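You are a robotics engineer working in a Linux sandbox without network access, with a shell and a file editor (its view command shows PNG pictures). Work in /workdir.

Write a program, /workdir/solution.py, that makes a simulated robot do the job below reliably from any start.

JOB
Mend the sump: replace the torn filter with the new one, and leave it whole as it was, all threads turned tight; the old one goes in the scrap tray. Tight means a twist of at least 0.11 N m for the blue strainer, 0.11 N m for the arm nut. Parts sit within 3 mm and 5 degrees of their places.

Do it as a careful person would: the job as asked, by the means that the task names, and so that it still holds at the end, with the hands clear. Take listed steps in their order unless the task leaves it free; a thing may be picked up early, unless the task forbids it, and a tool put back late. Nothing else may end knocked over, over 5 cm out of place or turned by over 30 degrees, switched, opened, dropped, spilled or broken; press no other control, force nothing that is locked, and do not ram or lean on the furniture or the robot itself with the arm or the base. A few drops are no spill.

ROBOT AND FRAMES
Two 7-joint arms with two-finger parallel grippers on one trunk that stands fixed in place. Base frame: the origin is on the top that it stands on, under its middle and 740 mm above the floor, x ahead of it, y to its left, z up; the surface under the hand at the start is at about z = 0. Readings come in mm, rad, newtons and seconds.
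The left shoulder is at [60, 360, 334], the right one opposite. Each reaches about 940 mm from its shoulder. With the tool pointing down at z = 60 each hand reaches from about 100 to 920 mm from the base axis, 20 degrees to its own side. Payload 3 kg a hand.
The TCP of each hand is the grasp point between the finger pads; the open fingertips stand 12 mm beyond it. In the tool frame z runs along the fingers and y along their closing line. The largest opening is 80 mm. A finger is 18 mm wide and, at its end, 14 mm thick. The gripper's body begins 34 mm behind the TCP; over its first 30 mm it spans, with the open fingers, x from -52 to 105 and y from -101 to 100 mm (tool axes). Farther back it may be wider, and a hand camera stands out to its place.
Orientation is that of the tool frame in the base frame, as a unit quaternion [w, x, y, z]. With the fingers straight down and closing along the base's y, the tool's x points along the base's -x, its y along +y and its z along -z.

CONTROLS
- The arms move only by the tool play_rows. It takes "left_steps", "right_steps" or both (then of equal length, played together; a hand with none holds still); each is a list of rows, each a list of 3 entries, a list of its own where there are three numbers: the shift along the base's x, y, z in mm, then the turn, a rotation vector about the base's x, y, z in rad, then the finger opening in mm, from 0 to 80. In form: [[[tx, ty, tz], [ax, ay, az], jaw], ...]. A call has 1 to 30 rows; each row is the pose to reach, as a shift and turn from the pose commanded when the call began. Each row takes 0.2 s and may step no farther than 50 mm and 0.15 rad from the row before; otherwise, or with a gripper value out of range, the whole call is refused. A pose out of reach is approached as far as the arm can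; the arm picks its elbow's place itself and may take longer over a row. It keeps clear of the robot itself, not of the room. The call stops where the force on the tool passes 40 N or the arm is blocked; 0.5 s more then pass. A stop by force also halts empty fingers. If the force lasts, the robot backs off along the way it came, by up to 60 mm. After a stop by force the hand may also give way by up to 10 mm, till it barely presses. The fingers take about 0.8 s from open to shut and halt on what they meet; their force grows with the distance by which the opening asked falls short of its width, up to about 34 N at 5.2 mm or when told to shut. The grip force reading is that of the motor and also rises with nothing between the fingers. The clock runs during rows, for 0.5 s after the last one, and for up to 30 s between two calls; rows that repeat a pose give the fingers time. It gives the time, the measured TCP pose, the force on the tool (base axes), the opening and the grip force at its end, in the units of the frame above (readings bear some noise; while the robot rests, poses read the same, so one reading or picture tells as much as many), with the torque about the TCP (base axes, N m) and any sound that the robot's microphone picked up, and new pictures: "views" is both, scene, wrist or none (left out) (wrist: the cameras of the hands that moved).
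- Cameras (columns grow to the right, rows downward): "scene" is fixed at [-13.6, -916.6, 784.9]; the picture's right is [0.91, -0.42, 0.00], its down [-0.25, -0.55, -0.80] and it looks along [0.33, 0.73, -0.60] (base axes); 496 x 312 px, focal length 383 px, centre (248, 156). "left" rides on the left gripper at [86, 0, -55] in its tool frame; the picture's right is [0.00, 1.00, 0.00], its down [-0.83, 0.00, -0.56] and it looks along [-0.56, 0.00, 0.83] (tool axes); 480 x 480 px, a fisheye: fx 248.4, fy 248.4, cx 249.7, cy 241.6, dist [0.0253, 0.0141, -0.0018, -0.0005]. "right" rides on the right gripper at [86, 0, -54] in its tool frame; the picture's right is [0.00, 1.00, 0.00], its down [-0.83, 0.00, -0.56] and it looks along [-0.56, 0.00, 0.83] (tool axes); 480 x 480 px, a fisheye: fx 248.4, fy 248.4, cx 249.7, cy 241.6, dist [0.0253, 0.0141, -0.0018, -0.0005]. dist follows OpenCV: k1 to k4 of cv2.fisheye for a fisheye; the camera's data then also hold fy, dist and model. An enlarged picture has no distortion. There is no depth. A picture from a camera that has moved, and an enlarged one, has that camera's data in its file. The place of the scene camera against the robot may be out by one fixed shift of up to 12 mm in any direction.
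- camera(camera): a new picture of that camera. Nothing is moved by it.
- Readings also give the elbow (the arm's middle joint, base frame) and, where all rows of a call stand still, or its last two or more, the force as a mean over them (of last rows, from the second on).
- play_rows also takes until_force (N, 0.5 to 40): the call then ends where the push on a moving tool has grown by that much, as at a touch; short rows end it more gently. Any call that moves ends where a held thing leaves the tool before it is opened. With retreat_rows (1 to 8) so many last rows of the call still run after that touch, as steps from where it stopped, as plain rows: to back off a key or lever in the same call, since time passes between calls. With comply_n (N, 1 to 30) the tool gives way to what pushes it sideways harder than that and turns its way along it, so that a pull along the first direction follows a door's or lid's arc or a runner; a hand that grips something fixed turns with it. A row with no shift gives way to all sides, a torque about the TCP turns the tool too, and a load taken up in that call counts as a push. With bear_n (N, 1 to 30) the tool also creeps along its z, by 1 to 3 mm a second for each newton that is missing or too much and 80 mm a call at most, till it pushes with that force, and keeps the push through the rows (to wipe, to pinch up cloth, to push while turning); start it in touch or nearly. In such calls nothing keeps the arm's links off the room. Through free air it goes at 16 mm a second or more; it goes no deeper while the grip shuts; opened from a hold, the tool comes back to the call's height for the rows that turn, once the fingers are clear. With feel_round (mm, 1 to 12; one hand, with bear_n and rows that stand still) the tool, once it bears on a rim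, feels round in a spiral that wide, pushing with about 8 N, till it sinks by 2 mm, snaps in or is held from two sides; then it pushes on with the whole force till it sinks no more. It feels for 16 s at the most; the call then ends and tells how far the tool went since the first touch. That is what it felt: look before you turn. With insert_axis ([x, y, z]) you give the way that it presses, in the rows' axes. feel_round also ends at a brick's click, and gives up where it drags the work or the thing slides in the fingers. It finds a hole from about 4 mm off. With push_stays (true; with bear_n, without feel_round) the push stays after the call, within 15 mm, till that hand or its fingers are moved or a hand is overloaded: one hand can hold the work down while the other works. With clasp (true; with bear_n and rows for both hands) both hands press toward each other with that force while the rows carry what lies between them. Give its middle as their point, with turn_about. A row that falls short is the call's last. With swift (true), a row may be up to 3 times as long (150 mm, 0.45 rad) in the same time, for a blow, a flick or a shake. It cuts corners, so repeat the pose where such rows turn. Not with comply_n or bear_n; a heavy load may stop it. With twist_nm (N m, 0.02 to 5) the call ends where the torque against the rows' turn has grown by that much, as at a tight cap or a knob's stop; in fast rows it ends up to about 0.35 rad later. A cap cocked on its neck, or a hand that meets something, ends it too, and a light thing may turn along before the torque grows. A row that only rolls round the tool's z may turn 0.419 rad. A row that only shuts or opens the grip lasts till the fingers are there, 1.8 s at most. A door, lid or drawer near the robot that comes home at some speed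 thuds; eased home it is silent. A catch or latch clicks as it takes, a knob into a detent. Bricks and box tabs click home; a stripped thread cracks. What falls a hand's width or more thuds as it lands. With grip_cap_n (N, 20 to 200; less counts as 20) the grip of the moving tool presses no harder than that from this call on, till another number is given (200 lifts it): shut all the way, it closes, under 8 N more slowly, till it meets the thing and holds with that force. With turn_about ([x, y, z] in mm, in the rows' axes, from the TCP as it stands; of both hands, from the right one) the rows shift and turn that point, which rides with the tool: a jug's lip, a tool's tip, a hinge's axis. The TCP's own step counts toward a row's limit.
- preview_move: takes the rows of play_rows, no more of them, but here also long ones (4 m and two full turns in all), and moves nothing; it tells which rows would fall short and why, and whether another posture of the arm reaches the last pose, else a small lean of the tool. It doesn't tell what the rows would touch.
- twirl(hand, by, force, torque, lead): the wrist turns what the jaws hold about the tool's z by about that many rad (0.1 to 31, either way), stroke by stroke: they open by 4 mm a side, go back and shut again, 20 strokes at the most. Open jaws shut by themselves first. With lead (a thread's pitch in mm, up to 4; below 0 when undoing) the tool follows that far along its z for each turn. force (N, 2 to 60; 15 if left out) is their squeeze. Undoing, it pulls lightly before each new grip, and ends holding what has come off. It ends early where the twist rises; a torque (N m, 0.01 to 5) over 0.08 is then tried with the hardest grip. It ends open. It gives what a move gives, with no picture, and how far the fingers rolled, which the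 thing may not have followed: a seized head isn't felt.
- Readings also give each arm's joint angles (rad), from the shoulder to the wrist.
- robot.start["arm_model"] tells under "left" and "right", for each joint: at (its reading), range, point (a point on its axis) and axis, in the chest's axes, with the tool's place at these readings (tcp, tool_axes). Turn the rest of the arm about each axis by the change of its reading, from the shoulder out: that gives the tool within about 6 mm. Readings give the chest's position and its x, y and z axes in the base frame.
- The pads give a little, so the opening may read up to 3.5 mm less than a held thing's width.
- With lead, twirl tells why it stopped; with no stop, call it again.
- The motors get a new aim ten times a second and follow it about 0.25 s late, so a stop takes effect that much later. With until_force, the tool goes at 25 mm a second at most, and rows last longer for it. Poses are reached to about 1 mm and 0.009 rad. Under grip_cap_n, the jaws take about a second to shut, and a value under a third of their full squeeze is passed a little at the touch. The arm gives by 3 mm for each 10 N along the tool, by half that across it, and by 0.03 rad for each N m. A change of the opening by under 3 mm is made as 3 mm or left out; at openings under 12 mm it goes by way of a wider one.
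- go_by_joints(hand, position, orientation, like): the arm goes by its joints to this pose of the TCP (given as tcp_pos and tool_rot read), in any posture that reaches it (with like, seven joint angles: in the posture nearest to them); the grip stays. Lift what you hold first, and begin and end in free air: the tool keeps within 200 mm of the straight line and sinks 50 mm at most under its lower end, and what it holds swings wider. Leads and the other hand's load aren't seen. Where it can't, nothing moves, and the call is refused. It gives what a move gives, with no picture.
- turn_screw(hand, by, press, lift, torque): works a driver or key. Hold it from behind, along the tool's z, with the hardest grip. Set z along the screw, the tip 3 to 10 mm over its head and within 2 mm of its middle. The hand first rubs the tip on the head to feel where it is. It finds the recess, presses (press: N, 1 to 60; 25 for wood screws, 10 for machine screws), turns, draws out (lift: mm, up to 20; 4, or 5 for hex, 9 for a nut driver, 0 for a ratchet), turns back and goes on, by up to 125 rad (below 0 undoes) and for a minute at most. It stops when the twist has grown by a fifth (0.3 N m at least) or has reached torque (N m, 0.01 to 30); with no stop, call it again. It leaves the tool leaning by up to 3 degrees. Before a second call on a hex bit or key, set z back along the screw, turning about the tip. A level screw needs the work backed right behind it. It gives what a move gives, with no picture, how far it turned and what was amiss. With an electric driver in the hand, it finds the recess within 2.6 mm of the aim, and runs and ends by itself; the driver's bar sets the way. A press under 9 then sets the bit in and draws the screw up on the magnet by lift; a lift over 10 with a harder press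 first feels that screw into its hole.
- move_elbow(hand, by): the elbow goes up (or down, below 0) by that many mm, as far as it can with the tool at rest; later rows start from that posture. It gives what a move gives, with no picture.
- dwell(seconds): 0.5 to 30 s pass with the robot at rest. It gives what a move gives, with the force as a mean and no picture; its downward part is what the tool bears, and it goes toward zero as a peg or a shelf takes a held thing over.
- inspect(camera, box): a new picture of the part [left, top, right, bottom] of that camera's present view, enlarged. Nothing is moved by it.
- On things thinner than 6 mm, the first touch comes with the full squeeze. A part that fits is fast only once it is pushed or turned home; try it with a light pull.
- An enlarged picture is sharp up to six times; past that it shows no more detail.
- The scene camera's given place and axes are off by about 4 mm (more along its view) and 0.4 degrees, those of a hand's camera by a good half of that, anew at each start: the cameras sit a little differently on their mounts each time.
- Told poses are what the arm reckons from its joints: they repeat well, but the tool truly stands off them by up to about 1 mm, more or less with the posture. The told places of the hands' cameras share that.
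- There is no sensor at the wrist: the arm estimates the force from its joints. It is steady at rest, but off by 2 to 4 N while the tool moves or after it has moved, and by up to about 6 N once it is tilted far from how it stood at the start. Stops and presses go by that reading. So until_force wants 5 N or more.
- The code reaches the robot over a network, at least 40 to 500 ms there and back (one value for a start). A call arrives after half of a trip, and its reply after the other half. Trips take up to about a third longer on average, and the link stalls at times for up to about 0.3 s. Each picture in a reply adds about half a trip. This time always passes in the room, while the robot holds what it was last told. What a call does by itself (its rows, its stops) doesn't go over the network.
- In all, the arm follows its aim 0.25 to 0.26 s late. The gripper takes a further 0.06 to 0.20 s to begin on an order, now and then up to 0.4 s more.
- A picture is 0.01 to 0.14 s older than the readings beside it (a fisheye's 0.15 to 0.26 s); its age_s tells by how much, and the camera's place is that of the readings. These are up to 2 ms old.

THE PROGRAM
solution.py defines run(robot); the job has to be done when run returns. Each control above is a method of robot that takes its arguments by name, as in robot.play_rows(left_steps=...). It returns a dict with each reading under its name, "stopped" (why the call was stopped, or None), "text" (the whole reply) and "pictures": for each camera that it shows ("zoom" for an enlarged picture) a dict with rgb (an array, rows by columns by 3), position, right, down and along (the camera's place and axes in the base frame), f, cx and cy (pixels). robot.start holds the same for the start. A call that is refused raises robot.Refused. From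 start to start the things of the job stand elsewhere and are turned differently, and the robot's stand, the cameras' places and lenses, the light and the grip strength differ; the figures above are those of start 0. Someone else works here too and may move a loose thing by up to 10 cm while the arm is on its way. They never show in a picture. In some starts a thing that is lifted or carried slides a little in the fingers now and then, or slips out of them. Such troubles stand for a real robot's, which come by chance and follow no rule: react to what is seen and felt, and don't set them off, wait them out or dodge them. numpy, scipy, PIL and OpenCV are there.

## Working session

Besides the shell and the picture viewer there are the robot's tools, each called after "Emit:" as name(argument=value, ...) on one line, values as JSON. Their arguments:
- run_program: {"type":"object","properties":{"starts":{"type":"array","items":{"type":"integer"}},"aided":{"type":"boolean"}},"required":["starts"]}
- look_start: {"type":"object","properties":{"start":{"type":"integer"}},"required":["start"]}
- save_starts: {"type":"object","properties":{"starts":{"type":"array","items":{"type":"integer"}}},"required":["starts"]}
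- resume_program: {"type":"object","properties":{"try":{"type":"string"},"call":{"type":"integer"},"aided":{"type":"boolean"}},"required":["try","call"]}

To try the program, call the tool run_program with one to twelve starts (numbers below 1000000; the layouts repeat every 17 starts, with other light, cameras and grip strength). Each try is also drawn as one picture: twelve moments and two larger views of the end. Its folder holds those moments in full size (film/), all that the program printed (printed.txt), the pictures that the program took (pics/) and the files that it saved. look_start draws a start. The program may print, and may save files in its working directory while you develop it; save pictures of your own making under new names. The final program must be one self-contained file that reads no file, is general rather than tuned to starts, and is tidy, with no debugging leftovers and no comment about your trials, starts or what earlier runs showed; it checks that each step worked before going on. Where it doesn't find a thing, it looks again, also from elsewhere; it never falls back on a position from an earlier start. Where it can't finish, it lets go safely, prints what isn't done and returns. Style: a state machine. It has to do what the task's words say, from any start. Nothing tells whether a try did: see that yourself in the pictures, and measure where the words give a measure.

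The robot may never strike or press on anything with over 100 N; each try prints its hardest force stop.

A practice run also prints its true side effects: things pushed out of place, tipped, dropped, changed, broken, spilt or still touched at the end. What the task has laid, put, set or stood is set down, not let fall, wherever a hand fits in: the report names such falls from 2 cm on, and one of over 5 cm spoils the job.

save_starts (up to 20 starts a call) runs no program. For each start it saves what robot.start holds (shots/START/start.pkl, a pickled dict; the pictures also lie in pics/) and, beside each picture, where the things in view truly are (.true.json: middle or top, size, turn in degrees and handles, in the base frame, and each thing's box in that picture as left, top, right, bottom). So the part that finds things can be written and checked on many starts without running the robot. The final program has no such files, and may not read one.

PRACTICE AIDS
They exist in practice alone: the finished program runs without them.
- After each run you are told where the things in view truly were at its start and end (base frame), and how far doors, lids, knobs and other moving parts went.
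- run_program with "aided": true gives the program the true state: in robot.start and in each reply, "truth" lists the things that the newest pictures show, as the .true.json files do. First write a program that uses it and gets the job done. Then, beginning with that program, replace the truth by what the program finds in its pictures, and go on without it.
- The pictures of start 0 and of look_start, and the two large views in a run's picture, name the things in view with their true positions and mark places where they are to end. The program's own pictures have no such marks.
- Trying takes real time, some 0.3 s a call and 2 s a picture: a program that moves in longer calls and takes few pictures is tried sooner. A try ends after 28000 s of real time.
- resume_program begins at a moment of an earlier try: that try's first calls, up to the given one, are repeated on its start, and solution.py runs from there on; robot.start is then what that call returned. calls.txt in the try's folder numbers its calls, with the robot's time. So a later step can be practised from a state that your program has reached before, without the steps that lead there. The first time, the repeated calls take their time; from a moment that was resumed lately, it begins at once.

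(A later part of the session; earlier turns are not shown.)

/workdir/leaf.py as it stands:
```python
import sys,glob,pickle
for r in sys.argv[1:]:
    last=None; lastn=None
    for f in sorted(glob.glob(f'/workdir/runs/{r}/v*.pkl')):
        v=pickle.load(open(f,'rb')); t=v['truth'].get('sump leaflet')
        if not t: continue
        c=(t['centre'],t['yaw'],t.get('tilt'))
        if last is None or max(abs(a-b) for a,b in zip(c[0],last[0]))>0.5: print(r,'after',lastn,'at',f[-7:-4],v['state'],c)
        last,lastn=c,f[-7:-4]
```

Emit:
run_program(starts=[11,45,62,57,61,63,72,73], aided=true)

```text
start 11: the program ran to its end; ended at 916 s after 507 calls; force stops 0; side effects: none; picture: runs/037_start11/film.png
truly, at the start (base frame, mm): filter middle [80.0, -187.0, 29.0], turned -116.0 degrees; steel screen middle [320.0, -50.0, 81.0], turned -90.0 degrees; spray arm middle [320.0, -95.0, 123.0], turned -90.0 degrees; blue strainer middle [320.0, -10.0, 72.0], turned -90.0 degrees; arm nut middle [320.0, -95.0, 146.0], turned -90.0 degrees; scrap tray top [391.0, -289.0, 4.0], turned 62.0 degrees; sump leaflet middle [513.0, 285.0, 133.0], turned -86.0 degrees; scrap tray middle [391.0, -289.0, 14.0], turned 62.0 degrees
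truly, at the end (base frame, mm): steel screen middle [320.0, -50.0, 81.0], turned -90.0 degrees; spray arm middle [321.0, -95.0, 123.0], turned -90.0 degrees; blue strainer middle [320.0, -10.0, 72.0], turned -96.0 degrees; arm nut middle [320.0, -95.0, 146.0], turned 145.0 degrees; torn filter middle [394.0, -289.0, 33.0], turned -107.0 degrees; scrap tray top [391.0, -289.0, 4.0], turned 62.0 degrees; sump leaflet middle [513.0, 285.0, 133.0], turned -86.0 degrees
@507 CHECK : The sump is mended.

start 45: the program ran to its end; ended at 1012 s after 604 calls; force stops 0; side effects: none; picture: runs/037_start45/film.png
truly, at the start (base frame, mm): filter middle [80.0, -187.0, 29.0], turned -116.0 degrees; steel screen middle [320.0, -50.0, 81.0], turned -90.0 degrees; spray arm middle [320.0, -95.0, 123.0], turned -90.0 degrees; blue strainer middle [320.0, -10.0, 72.0], turned -90.0 degrees; arm nut middle [320.0, -95.0, 146.0], turned -90.0 degrees; scrap tray top [391.0, -289.0, 4.0], turned 62.0 degrees; scrap tray middle [391.0, -289.0, 14.0], turned 62.0 degrees; sump leaflet middle [513.0, 285.0, 133.0], turned -86.0 degrees
truly, at the end (base frame, mm): steel screen middle [321.0, -50.0, 81.0], turned -90.0 degrees; spray arm middle [320.0, -94.0, 123.0], turned -90.0 degrees; blue strainer middle [320.0, -10.0, 72.0], turned 30.0 degrees; arm nut middle [320.0, -95.0, 146.0], turned 154.0 degrees; torn filter middle [394.0, -289.0, 33.0], turned -116.0 degrees; scrap tray top [391.0, -289.0, 4.0], turned 62.0 degrees; sump leaflet middle [513.0, 285.0, 133.0], turned -86.0 degrees
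@237 SCRAP torn filter: Trouble: the torn filter has slid in the fingers.
@604 CHECK : The sump is mended.

start 62: the program ran to its end; ended at 1023 s after 558 calls; force stops 0; side effects: none; picture: runs/037_start62/film.png
truly, at the start (base frame, mm): filter middle [80.0, -187.0, 29.0], turned -116.0 degrees; steel screen middle [320.0, -50.0, 81.0], turned -90.0 degrees; spray arm middle [320.0, -95.0, 123.0], turned -90.0 degrees; blue strainer middle [320.0, -10.0, 72.0], turned -90.0 degrees; arm nut middle [320.0, -95.0, 146.0], turned -90.0 degrees; scrap tray top [391.0, -289.0, 4.0], turned 62.0 degrees; sump leaflet middle [513.0, 285.0, 133.0], turned -86.0 degrees; scrap tray middle [391.0, -289.0, 14.0], turned 62.0 degrees
truly, at the end (base frame, mm): steel screen middle [320.0, -51.0, 81.0], turned -90.0 degrees; spray arm middle [320.0, -94.0, 123.0], turned -90.0 degrees; blue strainer middle [320.0, -10.0, 72.0], turned 113.0 degrees; arm nut middle [320.0, -95.0, 146.0], turned 146.0 degrees; torn filter middle [393.0, -290.0, 33.0], turned -108.0 degrees; scrap tray top [391.0, -289.0, 4.0], turned 62.0 degrees; sump leaflet middle [513.0, 285.0, 133.0], turned -86.0 degrees
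@558 CHECK : The sump is mended.

start 57: the program ran to its end; ended at 909 s after 518 calls; force stops 0; side effects: none; picture: runs/037_start57/film.png
truly, at the start (base frame, mm): filter middle [254.0, -283.0, 29.0], turned -134.0 degrees; steel screen middle [320.0, -50.0, 81.0], turned -90.0 degrees; spray arm middle [320.0, -95.0, 123.0], turned -90.0 degrees; blue strainer middle [320.0, -10.0, 72.0], turned -90.0 degrees; arm nut middle [320.0, -95.0, 146.0], turned -90.0 degrees; scrap tray top [407.0, -386.0, 4.0], turned -61.0 degrees; scrap tray middle [407.0, -386.0, 14.0], turned -61.0 degrees; sump leaflet middle [526.0, 269.0, 133.0], turned -91.0 degrees
truly, at the end (base frame, mm): steel screen middle [320.0, -50.0, 81.0], turned -90.0 degrees; spray arm middle [320.0, -94.0, 123.0], turned -90.0 degrees; blue strainer middle [320.0, -10.0, 72.0], turned -154.0 degrees; arm nut middle [320.0, -95.0, 146.0], turned 32.0 degrees; torn filter middle [412.0, -385.0, 33.0], turned -124.0 degrees; scrap tray top [407.0, -386.0, 4.0], turned -61.0 degrees; sump leaflet middle [526.0, 269.0, 133.0], turned -91.0 degrees; scrap tray middle [407.0, -386.0, 14.0], turned -61.0 degrees
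@518 CHECK : The sump is mended.

start 61: the program ran to its end; ended at 860 s after 506 calls; force stops 0; side effects: none; picture: runs/037_start61/film.png
truly, at the start (base frame, mm): filter middle [418.0, -462.0, 29.0], turned 138.0 degrees; steel screen middle [370.0, -100.0, 81.0], turned -90.0 degrees; spray arm middle [370.0, -145.0, 123.0], turned -90.0 degrees; blue strainer middle [370.0, -60.0, 72.0], turned -90.0 degrees; arm nut middle [370.0, -145.0, 146.0], turned -90.0 degrees; scrap tray top [346.0, -325.0, 4.0], turned 63.0 degrees; scrap tray middle [346.0, -325.0, 14.0], turned 63.0 degrees; sump leaflet middle [609.0, 208.0, 133.0], turned -92.0 degrees
truly, at the end (base frame, mm): steel screen middle [370.0, -100.0, 81.0], turned -90.0 degrees; spray arm middle [370.0, -144.0, 123.0], turned -90.0 degrees; blue strainer middle [370.0, -60.0, 72.0], turned -97.0 degrees; arm nut middle [370.0, -145.0, 146.0], turned 9.0 degrees; torn filter middle [348.0, -325.0, 33.0], turned -113.0 degrees; scrap tray top [346.0, -325.0, 4.0], turned 63.0 degrees; sump leaflet middle [609.0, 208.0, 133.0], turned -92.0 degrees
@506 CHECK : The sump is mended.

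start 63: the program ran to its end; ended at 1058 s after 597 calls; force stops 0; side effects: none; picture: runs/037_start63/film.png
truly, at the start (base frame, mm): filter middle [136.0, -113.0, 29.0], turned 167.0 degrees; steel screen middle [320.0, -50.0, 81.0], turned -90.0 degrees; spray arm middle [320.0, -95.0, 123.0], turned -90.0 degrees; blue strainer middle [320.0, -10.0, 72.0], turned -90.0 degrees; arm nut middle [320.0, -95.0, 146.0], turned -90.0 degrees; scrap tray top [256.0, -371.0, 4.0], turned -87.0 degrees; sump leaflet middle [548.0, 231.0, 133.0], turned -86.0 degrees; scrap tray middle [256.0, -371.0, 14.0], turned -87.0 degrees
truly, at the end (base frame, mm): steel screen middle [321.0, -50.0, 81.0], turned -90.0 degrees; spray arm middle [320.0, -94.0, 123.0], turned -90.0 degrees; blue strainer middle [320.0, -10.0, 72.0], turned -8.0 degrees; arm nut middle [320.0, -95.0, 146.0], turned 16.0 degrees; torn filter middle [256.0, -372.0, 33.0], turned -131.0 degrees; scrap tray top [256.0, -371.0, 4.0], turned -87.0 degrees; sump leaflet middle [548.0, 231.0, 133.0], turned -86.0 degrees
@256 SCRAP torn filter: Trouble: the fingers met something on their way down to the torn filter.
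@597 CHECK : The sump is mended.

start 72: the program ran to its end; ended at 907 s after 524 calls; force stops 0; side effects: none; picture: runs/037_start72/film.png
truly, at the start (base frame, mm): filter middle [279.0, -256.0, 29.0], turned -67.0 degrees; steel screen middle [320.0, -50.0, 81.0], turned -90.0 degrees; spray arm middle [320.0, -95.0, 123.0], turned -90.0 degrees; blue strainer middle [320.0, -10.0, 72.0], turned -90.0 degrees; arm nut middle [320.0, -95.0, 146.0], turned -90.0 degrees; scrap tray top [506.0, -351.0, 4.0], turned -92.0 degrees; sump leaflet middle [582.0, 182.0, 133.0], turned -87.0 degrees; scrap tray middle [506.0, -351.0, 14.0], turned -92.0 degrees
truly, at the end (base frame, mm): steel screen middle [320.0, -50.0, 81.0], turned -90.0 degrees; spray arm middle [320.0, -94.0, 123.0], turned -90.0 degrees; blue strainer middle [320.0, -10.0, 72.0], turned -94.0 degrees; arm nut middle [320.0, -95.0, 146.0], turned 5.0 degrees; torn filter middle [507.0, -350.0, 33.0], turned -138.0 degrees; scrap tray top [506.0, -351.0, 4.0], turned -92.0 degrees; sump leaflet middle [582.0, 182.0, 133.0], turned -87.0 degrees; scrap tray middle [506.0, -351.0, 14.0], turned -92.0 degrees
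@524 CHECK : The sump is mended.

start 73: the program ran to its end; ended at 948 s after 511 calls; force stops 0; side effects: none; picture: runs/037_start73/film.png
truly, at the start (base frame, mm): filter middle [416.0, -254.0, 29.0], turned 156.0 degrees; steel screen middle [320.0, -50.0, 81.0], turned -90.0 degrees; spray arm middle [320.0, -95.0, 123.0], turned -90.0 degrees; blue strainer middle [320.0, -10.0, 72.0], turned -90.0 degrees; arm nut middle [320.0, -95.0, 146.0], turned -90.0 degrees; scrap tray top [298.0, -420.0, 4.0], turned -121.0 degrees; scrap tray middle [298.0, -420.0, 14.0], turned -121.0 degrees; sump leaflet middle [585.0, 210.0, 133.0], turned -88.0 degrees
truly, at the end (base frame, mm): steel screen middle [321.0, -51.0, 81.0], turned -90.0 degrees; spray arm middle [321.0, -94.0, 123.0], turned -90.0 degrees; blue strainer middle [320.0, -10.0, 72.0], turned -80.0 degrees; arm nut middle [320.0, -95.0, 146.0], turned 12.0 degrees; torn filter middle [296.0, -420.0, 33.0], turned -55.0 degrees; scrap tray top [298.0, -420.0, 4.0], turned -121.0 degrees; sump leaflet middle [585.0, 210.0, 133.0], turned -88.0 degrees
@511 CHECK : The sump is mended.
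```

```bash
cd /workdir && cat src/a_geom.py src/b_parts.py
```

```text
"""Mend the dishwasher sump: swap the torn filter for the new one and close the sump up again.

Lengths are in mm and poses are 4 x 4 matrices in the base frame. Things are found with the hand
cameras, by fitting models of the parts to the pictures.
"""
import math
from collections import Counter
from dataclasses import dataclass, replace
from enum import Enum
from functools import lru_cache

import cv2
import numpy as np
from scipy import ndimage
from scipy.spatial.transform import Rotation

# ---------------------------------------------------------------------------------------------
# Poses
# ---------------------------------------------------------------------------------------------

TOOL_DOWN = np.diag([-1.0, 1.0, -1.0, 1.0])


def pose(shift=(0, 0, 0), turn=(0, 0, 0)):
    """The pose with this shift and this rotation vector."""
    matrix = np.eye(4)
    matrix[:3, :3] = Rotation.from_rotvec(turn).as_matrix()
    matrix[:3, 3] = shift
    return matrix


def flat(x, y, z=0.0, yaw=0.0):
    """An upright pose; yaw is in degrees."""
    return pose((x, y, z), (0, 0, math.radians(yaw)))


def tool_pose(point, yaw, tilt=0.0):
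    """The tool pointing down, leaning by tilt about its closing line (camera low if above 0)."""
    return flat(*point, yaw) @ pose(turn=(0, -math.radians(tilt), 0)) @ TOOL_DOWN


def inverse(matrix):
    return np.linalg.inv(matrix)


def apply(matrix, points):
    return np.asarray(points, float) @ matrix[:3, :3].T + matrix[:3, 3]


def lifted(matrix, height):
    return pose((0, 0, height)) @ matrix


def about(point, motion):
    """The motion, carried out about this point instead of the origin."""
    return pose(point) @ motion @ pose(np.negative(point))


def turn_of(matrix):
    return Rotation.from_matrix(matrix[:3, :3]).as_rotvec()


def angle_between(first, second):
    return math.degrees(np.linalg.norm(turn_of(first @ inverse(second))))


def yaw_of(matrix):
    """The heading in degrees, read from the y axis, which a lean of the tool leaves level."""
    return math.degrees(math.atan2(-matrix[0, 1], matrix[1, 1]))


def lean_of(matrix):
    """The angle in degrees between the pose's z axis and straight up."""
    return math.degrees(math.acos(np.clip(matrix[2, 2], -1, 1)))


def gap(first, second):
    """The level distance between two poses."""
    return float(np.linalg.norm(first[:2, 3] - second[:2, 3]))


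def wrapped(degrees):
    return (degrees + 180.0) % 360.0 - 180.0


# ---------------------------------------------------------------------------------------------
# Shapes
# ---------------------------------------------------------------------------------------------

class Solid:
    """A convex outline (counter-clockwise) drawn up from z0 to z1."""

    def __init__(self, outline, z0, z1, smooth=False):
        self.outline = np.array(outline, float)
        self.z0, self.z1, self.smooth = z0, z1, smooth
        sides = np.roll(self.outline, -1, 0) - self.outline
        outward = np.c_[sides[:, 1], -sides[:, 0]] / np.linalg.norm(sides, axis=1)[:, None]
        self.normals = np.r_[np.c_[outward, np.zeros(len(outward))], [[0, 0, 1], [0, 0, -1]]]
        self.offsets = np.r_[(outward * self.outline).sum(1), z1, -z0]
        self.corners = np.r_[self.ring(z0), self.ring(z1)]
        ends = np.r_[np.roll(self.ring(z0), -1, 0), np.roll(self.ring(z1), -1, 0)]
        self.skin = self.corners if smooth else np.r_[self.corners, (self.corners + ends) / 2]

    def ring(self, z):
        return np.c_[self.outline, np.full(len(self.outline), z)]

    def hides(self, points, eye):
        """Which points are hidden from the eye by this solid."""
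        outside = points @ self.normals.T - (self.offsets - 0.3)
        rate = (eye - points) @ self.normals.T
        with np.errstate(divide="ignore", invalid="ignore"):
            crossing = -outside / rate
        enter = np.where(rate < 0, crossing, 0).max(1)
        leave = np.where(rate >= 0, crossing, 1).min(1)
        return np.maximum(enter, 0) < np.minimum(leave, 1)

    def uprights(self, eye):
        """The upright edges that show: every corner, or the two sides of a round solid."""
        if not self.smooth:
            return self.outline
        centre = self.outline.mean(0)
        radius = np.linalg.norm(self.outline[0] - centre)
        away = eye[:2] - centre
        if np.linalg.norm(away) < 1.05 * radius:
            return np.zeros((0, 2))
        spread = math.acos(radius / np.linalg.norm(away))
        angles = math.atan2(away[1], away[0]) + np.array([-spread, spread])
        return centre + radius * np.c_[np.cos(angles), np.sin(angles)]


def circle(radius, x=0.0, y=0.0):
    angles = np.arange(36) * math.tau / 36
    return np.c_[x + radius * np.cos(angles), y + radius * np.sin(angles)]


def rectangle(x0, x1, y0, y1):
    return np.array([[x0, y0], [x1, y0], [x1, y1], [x0, y1]], float)


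def rounded_rectangle(half_x, half_y, radius):
    angles = np.radians([quarter + part for quarter in (0, 90, 180, 270) for part in (1, 45, 89)])
    outward = np.c_[np.cos(angles), np.sin(angles)]
    return np.sign(outward) * [half_x - radius, half_y - radius] + radius * outward


def cylinder(radius, z0, z1, x=0.0, y=0.0):
    return Solid(circle(radius, x, y), z0, z1, smooth=True)


def block(x0, x1, y0, y1, z0, z1):
    return Solid(rectangle(x0, x1, y0, y1), z0, z1)


def along_line(starts, ends, spacing=3.0):
    """Points and directions spread over straight pieces."""
    points, directions = [np.zeros((0, 3))], [np.zeros((0, 3))]
    for start, end in zip(starts, ends):
        length = np.linalg.norm(end - start)
        count = max(1, int(length / spacing))
        points.append(start + ((np.arange(count) + 0.5) / count)[:, None] * (end - start))
        directions.append(np.tile((end - start) / length, (count, 1)))
    return np.concatenate(points), np.concatenate(directions)


class Shape:
    """Solids that hide what is behind them, and the loops of edges that show in a picture."""

    def __init__(self, solids, loops):
        self.solids, self.loops = solids, loops
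        rings = [np.c_[outline, np.full(len(outline), z)] for outline, z in loops]
        self.points, self.directions = along_line(
            np.concatenate(rings), np.concatenate([np.roll(ring, -1, 0) for ring in rings]))
        self.corners = np.concatenate([solid.corners for solid in solids])

    def edges(self, eye):
        """Points and directions of the edges, with the upright ones as the eye sees them."""
        feet, heads = [], []
        for solid in self.solids:
            for x, y in solid.uprights(eye):
                if solid.z1 - solid.z0 > 6:
                    feet.append(np.array([x, y, solid.z0 + 1]))
                    heads.append(np.array([x, y, solid.z1 - 2]))
        points, directions = along_line(feet, heads, 2.0)
        return np.r_[self.points, points], np.r_[self.directions, directions]

    def hides(self, points, eye):
        return np.any([solid.hides(points, eye) for solid in self.solids], axis=0)

    def bottom(self, where):
        return apply(where, self.corners)[:, 2].min()

    def top(self, where):
        return apply(where, self.corners)[:, 2].max()


def joined(placed):
    """One shape from (shape, upright pose) pairs."""
    solids, loops = [], []
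    for shape, where in placed:
        turn, shift, rise = where[:2, :2].T, where[:2, 3], where[2, 3]
        solids += [Solid(s.outline @ turn + shift, s.z0 + rise, s.z1 + rise, s.smooth)
                   for s in shape.solids]
        loops += [(outline @ turn + shift, z + rise) for outline, z in shape.loops]
    return Shape(solids, loops)


def cloud(solids, spacing=12.0):
    """Points all over the solids' surfaces, for clearance tests."""
    clouds = []
    for solid in solids:
        spans = zip(solid.corners.min(0), solid.corners.max(0))
        axes = [np.linspace(low, high, 2 + int((high - low) / spacing)) for low, high in spans]
        points = np.stack(np.meshgrid(*axes), -1).reshape(-1, 3)
        depth = (solid.offsets - points @ solid.normals.T).min(1)
        clouds += [points[(depth > -0.5) & (depth < spacing / 2)], solid.corners[::3]]
    return np.concatenate(clouds)

# ---------------------------------------------------------------------------------------------
# The things of the job. Each has its origin under its middle; the sump's long axis is its y.
# ---------------------------------------------------------------------------------------------

SPINDLE_Y, WELL_Y = -45.0, 40.0
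TRAY_FLOOR = 4.0


def frame(half_x, half_y, wall, z0, z1):
    """Four walls round a hollow."""
    x, y = half_x - wall, half_y - wall
    return [block(-half_x, -x, -half_y, half_y, z0, z1), block(x, half_x, -half_y, half_y, z0, z1),
            block(-x, x, -half_y, -y, z0, z1), block(-x, x, y, half_y, z0, z1)]


def sump_shape():
    board, box = rectangle(-85.2, 85.2, -130.2, 130.2), rectangle(-66, 66, -100, 100)
    solids = [Solid(board, 0, 11.2), Solid(box, 11.2, 50), *frame(66, 100, 11, 50, 70),
              *frame(66, 100, 3, 70, 76.5), cylinder(12, 50, 112, y=SPINDLE_Y),
              cylinder(7, 112, 135, y=SPINDLE_Y), cylinder(5, 135, 148, y=SPINDLE_Y)]
    return Shape(solids, [(board, 11.2), (box, 11.2), (box, 76.5), (circle(25, y=WELL_Y), 50)])


def nut_shape():
    return Shape([cylinder(15.35, 0, 15.1), cylinder(11.7, 15.1, 20.6)],
                 [(circle(5.5), 0), (circle(15.35), 0), (circle(15.35), 15.1), (circle(11.7), 20.6)])


def spray_arm_shape():
    blade = np.array([[13.6, 15], [19, 60], [8.2, 150], [-8.2, 150], [-19, 60], [-13.6, 15]])
    rings = [(circle(radius), z) for radius in (20.6, 8.5) for z in (0, 21.5)]
    blades = [(side * blade, z) for side in (1, -1) for z in (5, 15.5)]
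    nozzles = [(circle(2.6, y=side * y), 18.5) for side in (1, -1) for y in (50, 79.5, 108, 135)]
    return Shape([cylinder(20.6, 0, 21.5), Solid(blade, 5, 15.5), Solid(-blade, 5, 15.5)],
                 rings + blades + nozzles)


def strainer_shape():
    basket = [cylinder(13.3, 0, 5), cylinder(15.5, 5, 10), cylinder(17.2, 10, 25.8)]
    rings = ((13.1, 0), (17.2, 25.8), (24.9, 25.8), (24.9, 29.4), (16.3, 29.4), (16.3, 49.3))
    return Shape(basket + [cylinder(24.9, 25.8, 29.4), cylinder(16.3, 29.4, 49.3)],
                 [(circle(radius), z) for radius, z in rings])


def screen_shape():
    plate, fin = rectangle(-61, 61, -95.3, 95.3), rectangle(-24.6, 24.6, -12.8, -2.2)
    return Shape([Solid(plate, 0, 2), Solid(fin, 2, 20)],
                 [(plate, 2), (fin, 2), (fin, 20), (circle(18.1, y=WELL_Y), 2),
                  (circle(15.5, y=SPINDLE_Y), 2)])


def filter_shape():
    rings = ((24.1, 0), (19.8, 0), (24.1, 8), (24.1, 48.3), (24.1, 56.3), (19.8, 56.3))
    return Shape([cylinder(24.1, 0, 8), cylinder(23.6, 8, 48.3), cylinder(24.1, 48.3, 56.3)],
                 [(circle(radius), z) for radius, z in rings])


def tray_shape():
    return Shape([block(-60, 60, -50, 50, 0, TRAY_FLOOR), *frame(63, 53, 4, TRAY_FLOOR, 23)],
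                 [(rounded_rectangle(65, 54.8, 10.8), 23.4)])


def finger_solids(opening):
    """The two fingers in the tool's frame, tips first."""
    solids = []
    for side in (1, -1):
        for half_width, near, far, z0, z1 in ((10, -0.5, 15, -4, 13), (10.5, -0.5, 20, -12, -4),
                                              (11.5, 5, 26, -20, -12), (12, 10, 29, -34, -20)):
            ys = sorted((side * (opening / 2 + near), side * (opening / 2 + far)))
            solids.append(block(-half_width, half_width, *ys, z0, z1))
    return solids


@dataclass
class Grip:
    """A way of holding a thing."""
    pose: np.ndarray              # the thing's, in the tool
    width: float                  # between the fingers
    for_sump: bool = False        # whether the thing can go in and out of its seat so
    play: float = 20.0            # how much wider they are on their way down round the thing
    askew: bool = False           # they meet it at an angle, at any width, and may turn it as they shut

    @property
    def opening(self):
        return min(self.width + self.play, 80)


def grips(point, width, yaws=(0,), tilts=(0,), for_sump=False):
    return [Grip(inverse(tool_pose(point, yaw, tilt)), width, for_sump) for tilt in tilts for yaw in yaws]


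@dataclass(eq=False)
class Thing:
    name: str
    shape: Shape
    colour: str = "plain"
    round: bool = False
    reversible: bool = False      # its two ends are alike
    leans: tuple = ()             # about its y axis, at which it may also lie after a fall
    grips: list = ()              # for when it is upright; the usual one first
    waists: tuple = ()            # (z, width) where it is held when it isn't: from its top, its foot
    seat: np.ndarray = None       # its pose in the sump
    entry: float = 0.0            # how high above its seat it first meets a close fit
    seat_yaws: tuple = ()         # between which the hand fits round it there; none if all do
    pitch: float = 0.0            # of its thread
    thread: float = 0.0           # how far it sinks from the thread's start to its seat
    pose: np.ndarray = None       # where it is; None while it is carried or lost
    last: np.ndarray = None       # where it was before it was picked up or got lost
    fell: bool = False            # so that it may be any way up
    perched: bool = False         # on other things, not flat on the table
    seated: bool = False          # in its seat, or on its thread
    undone: float = 0.0           # how far up its thread it then is
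    fitted: bool = False          # in the place where it is to end, tight and checked

    def __post_init__(self):
        corners = self.shape.corners
        self.middle = np.array([0, 0, corners[:, 2].max() / 2])
        self.radius = np.linalg.norm(corners - self.middle, axis=1).max()
        self.cloud = cloud(self.shape.solids)
        self.rests = [self.resting(pose(turn=(0, math.radians(lean), 0))) for lean in (0, *self.leans)]

    def resting(self, where):
        """Turned as at where, but lying on the table with its middle over the origin."""
        return pose(-np.r_[apply(where, self.middle)[:2], self.shape.bottom(where)]) @ where

    def rest_near(self, where):
        """The way of resting that is most like where; upright if that is None."""
        lean = 0 if where is None else lean_of(where)
        return min(self.rests, key=lambda rest: abs(lean_of(rest) - lean))

    def spins(self, where):
        """Whether a turn about the upright makes no difference to it at this pose."""
        return self.round and abs(where[2, 2]) > 0.97

    def motion(self, before, after):
        """What takes it from one pose to the other; a spin that makes no difference is left out."""
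        if self.spins(before) and before[:3, 2] @ after[:3, 2] > 0.99:
            return pose(after[:3, 3] - before[:3, 3])
        return after @ inverse(before)

    def in_sump(self):
        return lifted(self.seat, self.undone)

    def lose(self, last, fell=False):
        self.pose, self.last, self.fell = None, last, fell or self.fell
        self.perched = self.seated = self.fitted = False

    def tipped(self, where):
        """By how many degrees it is off standing as it should."""
        return min(lean_of(where), 180 - lean_of(where)) if self.reversible else lean_of(where)

    def flips(self):
        """Half turns about its middle, after which its outline is much the same."""
        return [about(self.middle, pose(turn=turn)) for turn in np.r_[[[0, 0, 0]], math.pi * np.eye(3)]]

    def is_upright(self):
        return lean_of(self.pose) < (14 if self.round else 40)

    def grips_now(self):
        """The ways of holding it as it lies."""
        if self.is_upright():
            return self.grips
        if not self.round:
            return [Grip(grip.pose @ self.flips()[2], grip.width) for grip in self.grips]
        axis, options = self.pose[:3, 2], []
        heading = math.degrees(math.atan2(axis[1], axis[0]))
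        for yaw in np.arange(0, 360, 22.5):
            askew = yaw % 180 > 0
            for tilt in (-24, -12, 0, 12, 26) if askew else (-50, -44, -36, -24, -12, 0, 12, 20, 26):
                tool = tool_pose((0, 0, 0), heading + yaw, tilt)
                z, width = (self.middle[2], 20) if askew else self.waists[int(tool[:3, 2] @ axis > 0)]
                tool[:3, 3] = apply(self.pose, (0, 0, z)) - 6 * tool[:3, 2]
                play = 60 if askew else 10 if self.perched else 20
                options.append(Grip(inverse(tool) @ self.pose, width, play=play, askew=askew))
        return options


def make_things():
    """The things of the job by name."""
    aslant = (-20, -35, -50, -65, 20, 35)
    filter_data = dict(round=True, reversible=True, leans=(90,), seat=flat(0, WELL_Y, 12), entry=38,
                       seat_yaws=(-90,), waists=((46, 48), (10, 48)),
                       grips=grips((0, 0, 52), 48, for_sump=True) + grips((0, 0, 50), 48, tilts=aslant))
    things = [
        Thing("arm nut", nut_shape(), round=True, leans=(90, 180), seated=True,
              seat=flat(0, SPINDLE_Y, 135), entry=13, pitch=2, thread=12, waists=((14, 31), (2, 31)),
              grips=grips((0, 0, 14.5), 31, for_sump=True) + grips((0, 0, 17.5), 31, tilts=aslant)),
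        Thing("spray arm", spray_arm_shape(), leans=(90, 180), seated=True,
              seat=flat(0, SPINDLE_Y, 112), entry=23,
              grips=grips((0, 0, 15), 40, (-90, 90), for_sump=True)
              + grips((0, 0, 17.5), 40, (-90, 90), (-25,))
              + [grip for y, width in ((60, 38), (-60, 38), (105, 29), (-105, 29))
                 for grip in grips((0, y, 14.5), width, (-90, 90))]),
        Thing("blue strainer", strainer_shape(), "blue", round=True, leans=(67, 113, 180), seated=True,
              seat=flat(0, WELL_Y, 47), entry=25, seat_yaws=(-135, -45), pitch=4, thread=3.2,
              waists=((41, 33), (15, 32)),
              grips=grips((0, 0, 45), 33, for_sump=True) + grips((0, 0, 47), 33, tilts=aslant)),
        Thing("steel screen", screen_shape(), seated=True, seat=flat(0, 0, 70), entry=42,
              grips=grips((0, -3, 17.5), 50, (90,), (0, -12), for_sump=True)
              + grips((0, -7.5, 19.5), 50, (-90, 90), (0, -25))
              + grips((0, -7.5, 19.5), 11, (0, 180), (0, -25))),
        Thing("torn filter", filter_shape(), seated=True, **filter_data),
        Thing("filter", filter_shape(), **filter_data),
        Thing("scrap tray", tray_shape(), "red"),
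        Thing("sump", sump_shape(), "any")]
    return {thing.name: thing for thing in things}
```

```bash
cd /workdir && grep -l "leant" runs/037*/log.txt; for d in runs/037*; do echo "== $d"; grep -i "tighten" $d/log.txt | cut -c1-110 | head -14 | awk '{printf "%s | ", $0} END {print ""}' | cut -c1-700; done; for s in 11 45 62; do python3 leaf.py 037_start$s | tail -3; done
```

```text
runs/037_start63/log.txt
== runs/037_start11
[363  644.6]   tighten [left, blue strainer:(320.5 -10.2 47.2 y-0.3 l0.0), [320.5 -10.2  47. ]] -> 0.34 0.0s | [369  652.1]   tighten [left, blue strainer:(320.5 -10.2 47.2 y-0.3 l0.0), [320.5 -10.2  47. ]] -> 0.41 0.0s | [483  879.3]   tighten [right, arm nut:(320.0 -95.2 135.0 y-0.3 l0.0), [320.  -95.9 135. ]] -> 0.64 0.0s | [489  887.3]   tighten [right, arm nut:(320.0 -95.2 135.0 y-0.3 l0.0), [320.  -95.9 135. ]] -> 0.56 0.0s | 
== runs/037_start45
[429  717.5]   tighten [left, blue strainer:(320.2 -10.0 47.2 y0.1 l0.0), [320.2 -10.   47. ]] -> 0.32 0.0s | [435  724.5]   tighten [left, blue strainer:(320.2 -10.0 47.2 y0.1 l0.0), [320.2 -10.   47. ]] -> 0.06 0.0s | [446  736.3]   tighten [left, blue strainer:(320.2 -10.0 47.2 y0.1 l0.0), [320.2 -10.   47. ]] -> 0.50 0.0s | [452  743.6]   tighten [left, blue strainer:(320.2 -10.0 47.2 y0.1 l0.0), [320.2 -10.   47. ]] -> 0.41 0.0s | [569  966.2]   tighten [right, arm nut:(320.4 -95.0 135.4 y0.1 l0.0), [320.6 -94.7 135. ]] -> 0.01 0.0s | [580  979.8]   tighten [right, arm nut:(320.4 -95.0 135.1 y0.1 l0.0), [320.6 -94.7 135. ]] -> 0.48 0.0s | [586  986.7]   tighten [right, arm nut:(320.4 -9
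== runs/037_start57
[365  631.8]   tighten [left, blue strainer:(320.1 -10.3 47.2 y-0.0 l0.0), [320.1 -10.3  47. ]] -> -0.01 0.0s | [376  646.0]   tighten [left, blue strainer:(320.1 -10.3 47.0 y-0.0 l0.0), [320.1 -10.3  47. ]] -> 0.50 0.0s | [382  654.1]   tighten [left, blue strainer:(320.1 -10.3 47.0 y-0.0 l0.0), [320.1 -10.3  47. ]] -> 0.59 0.0s | [494  873.4]   tighten [right, arm nut:(320.1 -95.3 135.0 y-0.0 l0.0), [320.7 -94.8 135. ]] -> 0.38 0.0s | [500  880.8]   tighten [right, arm nut:(320.1 -95.3 135.0 y-0.0 l0.0), [320.7 -94.8 135. ]] -> 0.41 0.0s | 
== runs/037_start61
[360  597.0]   tighten [left, blue strainer:(370.0 -59.6 47.2 y0.3 l0.0), [370.  -59.6  47. ]] -> 0.44 0.0s | [366  604.4]   tighten [left, blue strainer:(370.0 -59.6 47.2 y0.3 l0.0), [370.  -59.6  47. ]] -> 0.43 0.0s | [482  824.9]   tighten [left, arm nut:(370.4 -144.6 135.0 y0.3 l0.0), [ 370.4 -144.6  135. ]] -> 0.64 0.0s | [488  831.7]   tighten [left, arm nut:(370.4 -144.6 135.0 y0.3 l0.0), [ 370.4 -144.6  135. ]] -> 0.51 0.0s | 
== runs/037_start62
[405  731.3]   tighten [left, blue strainer:(319.7 -9.5 47.2 y-0.2 l0.0), [319.7  -9.5  47. ]] -> 0.64 0.0s | [411  739.2]   tighten [left, blue strainer:(319.7 -9.5 47.2 y-0.2 l0.0), [319.7  -9.5  47. ]] -> 0.60 0.0s | [523  972.3]   tighten [right, arm nut:(319.4 -94.5 135.4 y-0.2 l0.0), [319.1 -94.8 135. ]] -> 0.10 0.0s | [534  987.8]   tighten [right, arm nut:(319.4 -94.5 135.1 y-0.2 l0.0), [319.1 -94.8 135. ]] -> 0.52 0.0s | [540  995.4]   tighten [right, arm nut:(319.4 -94.5 135.1 y-0.2 l0.0), [319.1 -94.8 135. ]] -> 0.53 0.0s | 
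== runs/037_start63
[450  777.8]   tighten [left, blue strainer:(319.6 -9.5 47.2 y0.1 l0.0), [319.6  -9.5  47. ]] -> 0.34 0.0s | [456  784.8]   tighten [left, blue strainer:(319.6 -9.5 47.2 y0.1 l0.0), [319.6  -9.5  47. ]] -> 0.64 0.0s | [573 1023.7]   tighten [right, arm nut:(319.8 -94.5 135.0 y0.1 l0.0), [320.8 -94.4 135. ]] -> 0.54 0.0s | [579 1030.7]   tighten [right, arm nut:(319.8 -94.5 135.0 y0.1 l0.0), [320.8 -94.4 135. ]] -> 0.54 0.0s | 
== runs/037_start72
[372  631.0]   tighten [left, blue strainer:(320.4 -9.5 47.2 y-0.2 l0.0), [320.4  -9.5  47. ]] -> 0.28 0.0s | [378  638.3]   tighten [left, blue strainer:(320.4 -9.5 47.2 y-0.2 l0.0), [320.4  -9.5  47. ]] -> 0.39 0.0s | [496  864.4]   tighten [left, arm nut:(320.1 -94.5 135.0 y-0.2 l0.0), [320.1 -94.5 135. ]] -> 0.50 0.0s | [502  871.1]   tighten [left, arm nut:(320.1 -94.5 135.0 y-0.2 l0.0), [320.1 -94.5 135. ]] -> 0.42 0.0s | 
== runs/037_start73
[369  673.0]   tighten [left, blue strainer:(320.1 -10.3 47.2 y0.3 l0.0), [320.1 -10.3  47. ]] -> 0.51 0.0s | [375  680.6]   tighten [left, blue strainer:(320.1 -10.3 47.2 y0.3 l0.0), [320.1 -10.3  47. ]] -> 0.36 0.0s | [487  910.4]   tighten [right, arm nut:(320.5 -95.3 135.0 y0.3 l0.0), [320.2 -96.2 135. ]] -> 0.72 0.0s | [493  918.5]   tighten [right, arm nut:(320.5 -95.3 135.0 y0.3 l0.0), [320.2 -96.2 135. ]] -> 0.75 0.0s | 
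037_start11 after None at 009 SURVEY  ([513.0, 285.0, 133.0], -86.0, 0)
037_start45 after None at 009 SURVEY  ([513.0, 285.0, 133.0], -86.0, 0)
037_start62 after None at 009 SURVEY  ([513.0, 285.0, 133.0], -86.0, 0)
```

```bash
cd /workdir && cat src/c_vision.py
```

```text
# ---------------------------------------------------------------------------------------------
# Seeing
# ---------------------------------------------------------------------------------------------

ON_A_TOP = np.array([50, 50, 1e-3, 1e-5, 1e-5, 1.0])    # how free a pose is: shifts, then turns
SLIDING = np.array([3, 0.7, 5, 0.003, 0.003, 0.02])
PIVOTING = np.array([5, 0.7, 5, 0.01, 0.2, 0.02])
NEARLY_LEVEL = np.array([5, 5, 2, 0.005, 0.005, 0.02])
NEARLY_THERE = np.array([5, 5, 3, 0.01, 0.01, 0.03])
ANY_WAY = np.array([10, 10, 10, 0.2, 0.2, 0.2])
MOUNT_PLAY = np.array([2.5, 2.5, 2.5, 0.006, 0.006, 0.006])
FROM_AFAR = (18, 14, 12, 10, 8, 6, 4, 3, 2.5)             # how many pixels off an edge is sought, step by step
FROM_NEAR = (4, 3, 2.5)


def told_pose(picture):
    """The camera's pose as the robot tells it."""
    columns = np.column_stack([picture[key] for key in ("right", "down", "along", "position")])
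    return np.r_[columns, [[0, 0, 0, 1]]]


def white_of(picture):
    """The log colour of the gripper's white body, which every picture shows at its foot."""
    return np.median(np.log(picture["rgb"][-30:-4, 190:310].reshape(-1, 3) + 4.0), axis=0)


def colour_masks(rgb, white):
    """Masks of the colours that matter."""
    red, green, blue = np.moveaxis(np.log(cv2.GaussianBlur(rgb, (0, 0), 1.0) + 4) - white, -1, 0)
    warm, yellow = red - green, green - blue
    masks = {"green": (warm < -0.115) & (yellow > -0.03) & (yellow - warm > 0.19),
             "red": (warm > 0.55) & (yellow < 0.35),
             "blue": (warm < -0.1) & (yellow < -0.15)}
    masks["plain"] = ~np.any(list(masks.values()), axis=0)
    masks["any"] = ~masks["green"]
    masks["brown"] = (warm > 0.2) & (yellow > 0.38)
    return {name: mask.astype(np.float32) for name, mask in masks.items()}


class View:
    """A picture that this arm's camera has just taken."""

    def __init__(self, picture, arm):
        self.picture, self.tool = picture, arm.tool
        self.told = told_pose(picture)
        self.remount(arm.mount)
        rgb = picture["rgb"].astype(np.float32)
        self.log = np.log(cv2.GaussianBlur(rgb, (0, 0), 0.7) + 8)
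        self.usable = self.free_of_hand(rgb, arm.opening)
        self.colours = colour_masks(rgb, arm.white)

    def remount(self, mount):
        """Take the camera to sit off its told place by mount."""
        self.camera = self.told @ mount
        self.to_camera = inverse(self.camera)
        self.eye = self.camera[:3, 3]

    def pixels(self, local):
        """Where points that are given in the camera's axes show in the fisheye picture."""
        lens = self.picture
        side = np.hypot(local[..., 0], local[..., 1]) + 1e-9
        angle = np.minimum(np.arctan2(side, local[..., 2]), 1.7)
        scale = angle * np.polyval([*lens["dist"][::-1], 1.0], angle ** 2) / side
        return np.stack([lens["cx"] + lens["f"] * scale * local[..., 0],
                         lens["cy"] + lens["fy"] * scale * local[..., 1]], -1)

    def project(self, points):
        return self.pixels(apply(self.to_camera, points))

    def read(self, image, pixels):
        """The image's values at these pixels; zero outside of it."""
        grid = pixels.astype(np.float32).reshape(-1, pixels.shape[-2], 2)
        values = cv2.remap(image, grid, None, cv2.INTER_LINEAR)
        return values.reshape(pixels.shape[:-1] + image.shape[2:])

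    def paint(self, image, solids, where, value=1):
        for solid in solids:
            hull = cv2.convexHull(self.project(apply(where, solid.skin)).astype(np.float32))
            cv2.fillConvexPoly(image, np.round(hull * 8).astype(np.int32), value, shift=3)
        return image

    def free_of_hand(self, rgb, opening):
        """One where the picture shows the room: inside the lens's circle, and not the gripper."""
        rows, columns = np.indices(rgb.shape[:2])
        inside = np.hypot(columns - self.picture["cx"], rows - self.picture["cy"]) < 276
        usable = inside.astype(np.float32)
        usable[:2] = usable[-2:] = usable[:, :2] = usable[:, -2:] = 0
        self.paint(usable, finger_solids(opening), self.tool, 0.0)
        brow = self.project(apply(self.tool, [(19, y, -32) for y in range(-120, 121, 10)]))
        below = np.r_[brow, [[2 * rgb.shape[1], 2 * rgb.shape[0]], [-rgb.shape[1], 2 * rgb.shape[0]]]]
        cv2.fillPoly(usable, [np.round(below).astype(np.int32)], 0.0)
        return usable

    def hidden_by(self, others):
        """The usable part of the picture, without what these (shape, pose) pairs cover."""
        covered = np.zeros_like(self.usable)
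        for shape, where in others:
            self.paint(covered, shape.solids, where)
        return self.usable * (1 - cv2.dilate(covered, np.ones((5, 5))))


def shown_edges(view, shape, where, others):
    """The shape's edge points that the view shows, and their normals in the picture."""
    eye = apply(inverse(where), view.eye)
    points, directions = shape.edges(eye)
    world = apply(where, points)
    pixels = view.project(world)
    keep = ~shape.hides(points, eye) & (view.read(view.usable, pixels) > 0.99)
    for other, other_where in others:
        back = inverse(other_where)
        keep &= ~other.hides(apply(back, world), apply(back, view.eye))
    tangents = view.project(apply(where, points + directions)) - pixels
    tangents /= np.linalg.norm(tangents, axis=1)[:, None] + 1e-9
    return points[keep], pixels[keep], np.c_[-tangents[:, 1], tangents[:, 0]][keep]


def nearest_edges(view, pixels, normals, reach):
    """How far along each normal the picture's likeliest edge lies, and how strong it is."""
    steps = np.arange(-reach - 1, reach + 1.01, 0.5)
    line = pixels[:, None] + steps[:, None] * normals[:, None]
    sideways = (normals[:, ::-1] * [1, -1])[:, None]
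    profile = sum(view.read(view.log, line + k * sideways) for k in (-1, 0, 1)) / 3
    slope = profile[:, 2:] - profile[:, :-2]
    shade = slope.mean(-1, keepdims=True)
    strength = np.sqrt(shade[..., 0] ** 2 + 3 * ((slope - shade) ** 2).sum(-1))
    before, middle, after = strength[:, :-2], strength[:, 1:-1], strength[:, 2:]
    peaks = (middle >= before) & (middle > after) & (view.read(view.usable, line)[:, 2:-2] > 0.99)
    best = np.argmax(peaks * np.sqrt(middle) * np.exp(-(steps[2:-2] / reach) ** 2), axis=1)
    before, middle, after, peaks = (a[np.arange(len(best)), best]
                                    for a in (before, middle, after, peaks))
    fine = 0.25 * (after - before) / np.maximum(2 * middle - before - after, 1e-6)
    return steps[2:-2][best] + np.clip(fine, -0.25, 0.25), middle * peaks


def fit_edges(views, shape, start, others=(), freedom=ON_A_TOP, axes=None, mount=None,
              reaches=(8, 6, 4, 3, 2.5, 2.5)):
    """Move the shape till its edges lie on those in the views; with a mount, fit the camera's too.

    Returns the pose, the share of the shown edges that it explains, and the mount.
    """
    spread = freedom if mount is None else np.r_[freedom, MOUNT_PLAY]
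    axes = pose(apply(start, shape.corners.mean(0))) if axes is None else axes
    change, share = np.zeros(len(spread)), 0.0

    def place(values):
        if mount is not None:
            for view in views:
                view.remount(mount @ pose(values[6:9], values[9:]))
        return axes @ pose(values[:3], values[3:6]) @ inverse(axes) @ start

    for reach in reaches:
        where = place(change)
        shown = [shown_edges(view, shape, where, others) for view in views]
        if min(len(points) for points, _, _ in shown) < 12:
            return where, 0.0, mount
        found = [nearest_edges(view, pixels, normals, reach)
                 for view, (_, pixels, normals) in zip(views, shown)]
        offsets, strengths = (np.concatenate(values) for values in zip(*found))

        def moved(values):
            there = place(values)
            return np.concatenate([((view.project(apply(there, points)) - pixels) * normals).sum(1)
                                   for view, (points, pixels, normals) in zip(views, shown)])

        slopes = np.column_stack([moved(change + step) * 100 for step in np.diag(spread / 100)])
        step, misses = np.zeros(len(spread)), offsets
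        for width in (reach, reach / 2, reach / 3, reach / 4):
            weights = np.minimum(strengths / 0.06, 1) ** 2 / (1 + (misses / width) ** 2) ** 2
            step = np.linalg.solve(slopes.T @ (weights[:, None] * slopes) + np.eye(len(spread)),
                                   slopes.T @ (weights * offsets) - change / spread)
            misses = offsets - slopes @ step
        change = change + step * spread
        share = float(np.mean((abs(misses) < 1.0) & (strengths > 0.025)))
    where = place(change)
    return where, share, None if mount is None else mount @ pose(change[6:9], change[9:])


def seen_in_hand(view, arm):
    """The held thing's pose as the view shows it, and the share of its edges that show there."""
    thing, believed = arm.held, arm.carried()

    def merit(fit):
        return fit[1] - 0.014 * np.linalg.norm(apply(fit[0], thing.middle) - apply(believed, thing.middle))

    def best_fit(slips, freedom):
        starts = [arm.tool @ pose((0, 0, sunk), (0, turned, 0)) @ arm.grip.pose for sunk, turned in slips]
        return max((fit_edges([view], thing.shape, start, (), freedom, arm.tool, reaches=reaches)[:2]
                    for start in starts for reaches in (FROM_NEAR, FROM_AFAR[2:])), key=merit)

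    slid = best_fit([(sunk, 0) for sunk in (0, 4, 8, -5)], SLIDING)
    pivoted = best_fit([(3, turned) for turned in (0, 0.25, -0.25, 0.55, -0.55)], PIVOTING)
    has_pivoted = pivoted[1] > max(slid[1] + 0.1, 0.62) and angle_between(pivoted[0], believed) > 5
    return pivoted if has_pivoted else slid


def edge_field(view, others):
    """The cosine and sine of twice the angle of the picture's edges; faint for those of the others."""
    across, down = (cv2.Sobel(view.log, -1, *order, scale=1 / 8) for order in ((1, 0), (0, 1)))
    xx, yy, xy = (across ** 2).mean(-1), (down ** 2).mean(-1), (across * down).mean(-1)
    weight = np.ones_like(xx)
    for shape, where in others:
        for pixel in shown_edges(view, shape, where, others)[1]:
            cv2.circle(weight, np.round(pixel).astype(int), 3, 0.3, -1)
    weight *= view.usable / (xx + yy + 0.025 ** 2)
    return cv2.GaussianBlur(np.dstack([weight * (xx - yy), weight * 2 * xy]), (0, 0), 3)


def edge_scores(view, field, shape, where, shifts):
    """How well the shape's edges lie on those of the edge field, after each of these shifts."""
    points, _, normals = shown_edges(view, shape, pose(shifts.mean(0)) @ where, ())
    if len(points) < 12:
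        return np.zeros(len(shifts))
    every = 1 + len(points) // 50
    x, y = normals[::every].T
    seen = view.read(field, view.project(shifts[:, None] + apply(where, points[::every])))
    return (seen * np.c_[x * x - y * y, 2 * x * y]).sum(-1).mean(-1)


def outline_score(view, shape, where, usable, colour):
    """Near one if this colour fills the shape's outline in the picture and stops there."""
    if view.read(usable, view.project(apply(where, shape.corners))).mean() < 0.45:
        return None
    own = view.paint(np.zeros(usable.shape, np.uint8), shape.solids, where)
    left, top, width, height = cv2.boundingRect(own)
    box = np.s_[max(top - 8, 0):top + height + 8, max(left - 8, 0):left + width + 8]
    own, usable, mask = own[box], usable[box], view.colours[colour][box]
    halo = (cv2.dilate(own, np.ones((13, 13))) - cv2.dilate(own, np.ones((3, 3)))) * usable
    inside = own * usable
    if min(inside.sum(), halo.sum()) < 30:
        return None
    return float((mask * inside).sum() / inside.sum() - (mask * halo).sum() / halo.sum())


def is_gone(view, thing, usable):
    """Whether the view shows bare table where the thing should be."""
    inside = view.paint(np.zeros_like(usable), thing.shape.solids, thing.pose) * usable
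    return (view.colours["green"] * inside).sum() > max(60, 0.35 * inside.sum())


def likely_places(view, thing, rest, usable, near, span, count=3, cell=4.0):
    """Poses within span of near where a plan of the picture looks like the thing resting so."""
    half = int((thing.radius + 40) / cell)
    axis = np.arange(-int(span / cell) - half, int(span / cell) + half + 1) * cell
    xs, ys = np.meshgrid(near[0] + axis, near[1] + axis)
    pixels = view.project(np.stack([xs, ys, np.full_like(xs, apply(rest, thing.middle)[2])], -1))
    seen = view.read(usable, pixels)
    plan = view.read(view.colours[thing.colour], pixels) * seen + 0.4 * (1 - seen)
    yaws = [0] if thing.spins(rest) else range(0, 180, 6 if thing.radius > 100 else 15)
    responses = []
    for yaw in yaws:
        own = np.zeros((2 * half + 1, 2 * half + 1), np.float32)
        for solid in thing.shape.solids:
            corners = apply(flat(0, 0, 0, yaw) @ rest, solid.corners)[:, :2] / cell + half
            cv2.fillConvexPoly(own, cv2.convexHull(np.round(corners).astype(np.int32)), 1.0)
        halo = cv2.dilate(own, np.ones((13, 13))) - cv2.dilate(own, np.ones((5, 5)))
        responses.append(cv2.matchTemplate(plan, own / own.sum() - halo / halo.sum(), cv2.TM_CCORR))
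    responses = np.array(responses)
    best = responses.max(0)
    peaks = np.argwhere((best == ndimage.maximum_filter(best, 9)) & (best > 0.25))
    peaks = sorted(peaks, key=lambda peak: -best[tuple(peak)])[:count]
    return [flat(xs[r + half, c + half], ys[r + half, c + half], 0,
                 yaws[int(np.argmax(responses[:, r, c]))]) @ rest for r, c in peaks]


class Search:
    """The search for a thing in some views, among other things that may hide it."""

    def __init__(self, views, thing, others, backdrop=None):
        self.views, self.thing, self.others = views, thing, others
        hiding = [other for other in others if other[0] is not backdrop]
        self.usable = [view.hidden_by(hiding) for view in views]

    def outline(self, where, colour=None):
        """The outline score, as a mean over the views that show the thing at where."""
        scores = [outline_score(view, self.thing.shape, where, usable, colour or self.thing.colour)
                  for view, usable in zip(self.views, self.usable)]
        return np.mean([score for score in scores if score is not None] or [0.0])

    def turned(self, where, degrees):
        return about(apply(where, self.thing.middle), flat(0, 0, 0, degrees)) @ where

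    def slide(self, where, steps=(10, 5, 2.5)):
        """Shift and turn the thing on its top to the best outline score. Returns that and the pose."""
        score = self.outline(where)
        for step in steps:
            for _ in range(12):
                trials = [flat(x, y) @ where for x, y in ((step, 0), (-step, 0), (0, step), (0, -step))]
                if not self.thing.spins(where):
                    trials += [self.turned(where, math.degrees(arc / self.thing.radius)) for arc in (step, -step)]
                scores = [self.outline(trial) for trial in trials]
                if max(scores) <= score + 1e-4:
                    break
                score, where = max(scores), trials[int(np.argmax(scores))]
        return score, where

    def judge(self, start, **options):
        """Fit the thing's edges. Returns how well it then fits, 2 at best, and its pose."""
        where, share, _ = fit_edges(self.views, self.thing.shape, start, self.others, **options)
        stained = self.outline(where, "brown") > 0.12
        if share < 0.4 or ("filter" in self.thing.name and stained != ("torn" in self.thing.name)):
            return 0.0, where
        return share + self.outline(where), where

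    def on_table(self, near, span, rest):
        """(quality, pose) for the places within span of near where the thing may be resting so."""
        guesses = [self.slide(guess) for view, usable in zip(self.views, self.usable)
                   for guess in likely_places(view, self.thing, rest, usable, near, span)]
        found, tried = [], []
        for score, guess in sorted(guesses, key=lambda entry: -entry[0]):
            middle = apply(guess, self.thing.middle)
            if score > 0.45 and all(np.linalg.norm(middle - other) > 20 for other in tried):
                tried.append(middle)
                turns = [0] if self.thing.spins(rest) else range(0, 360, 45 if self.thing.radius < 50 else 180)
                found += [self.judge(self.slide(self.turned(guess, turn), (2.5,))[1]) for turn in turns]
        return found
```

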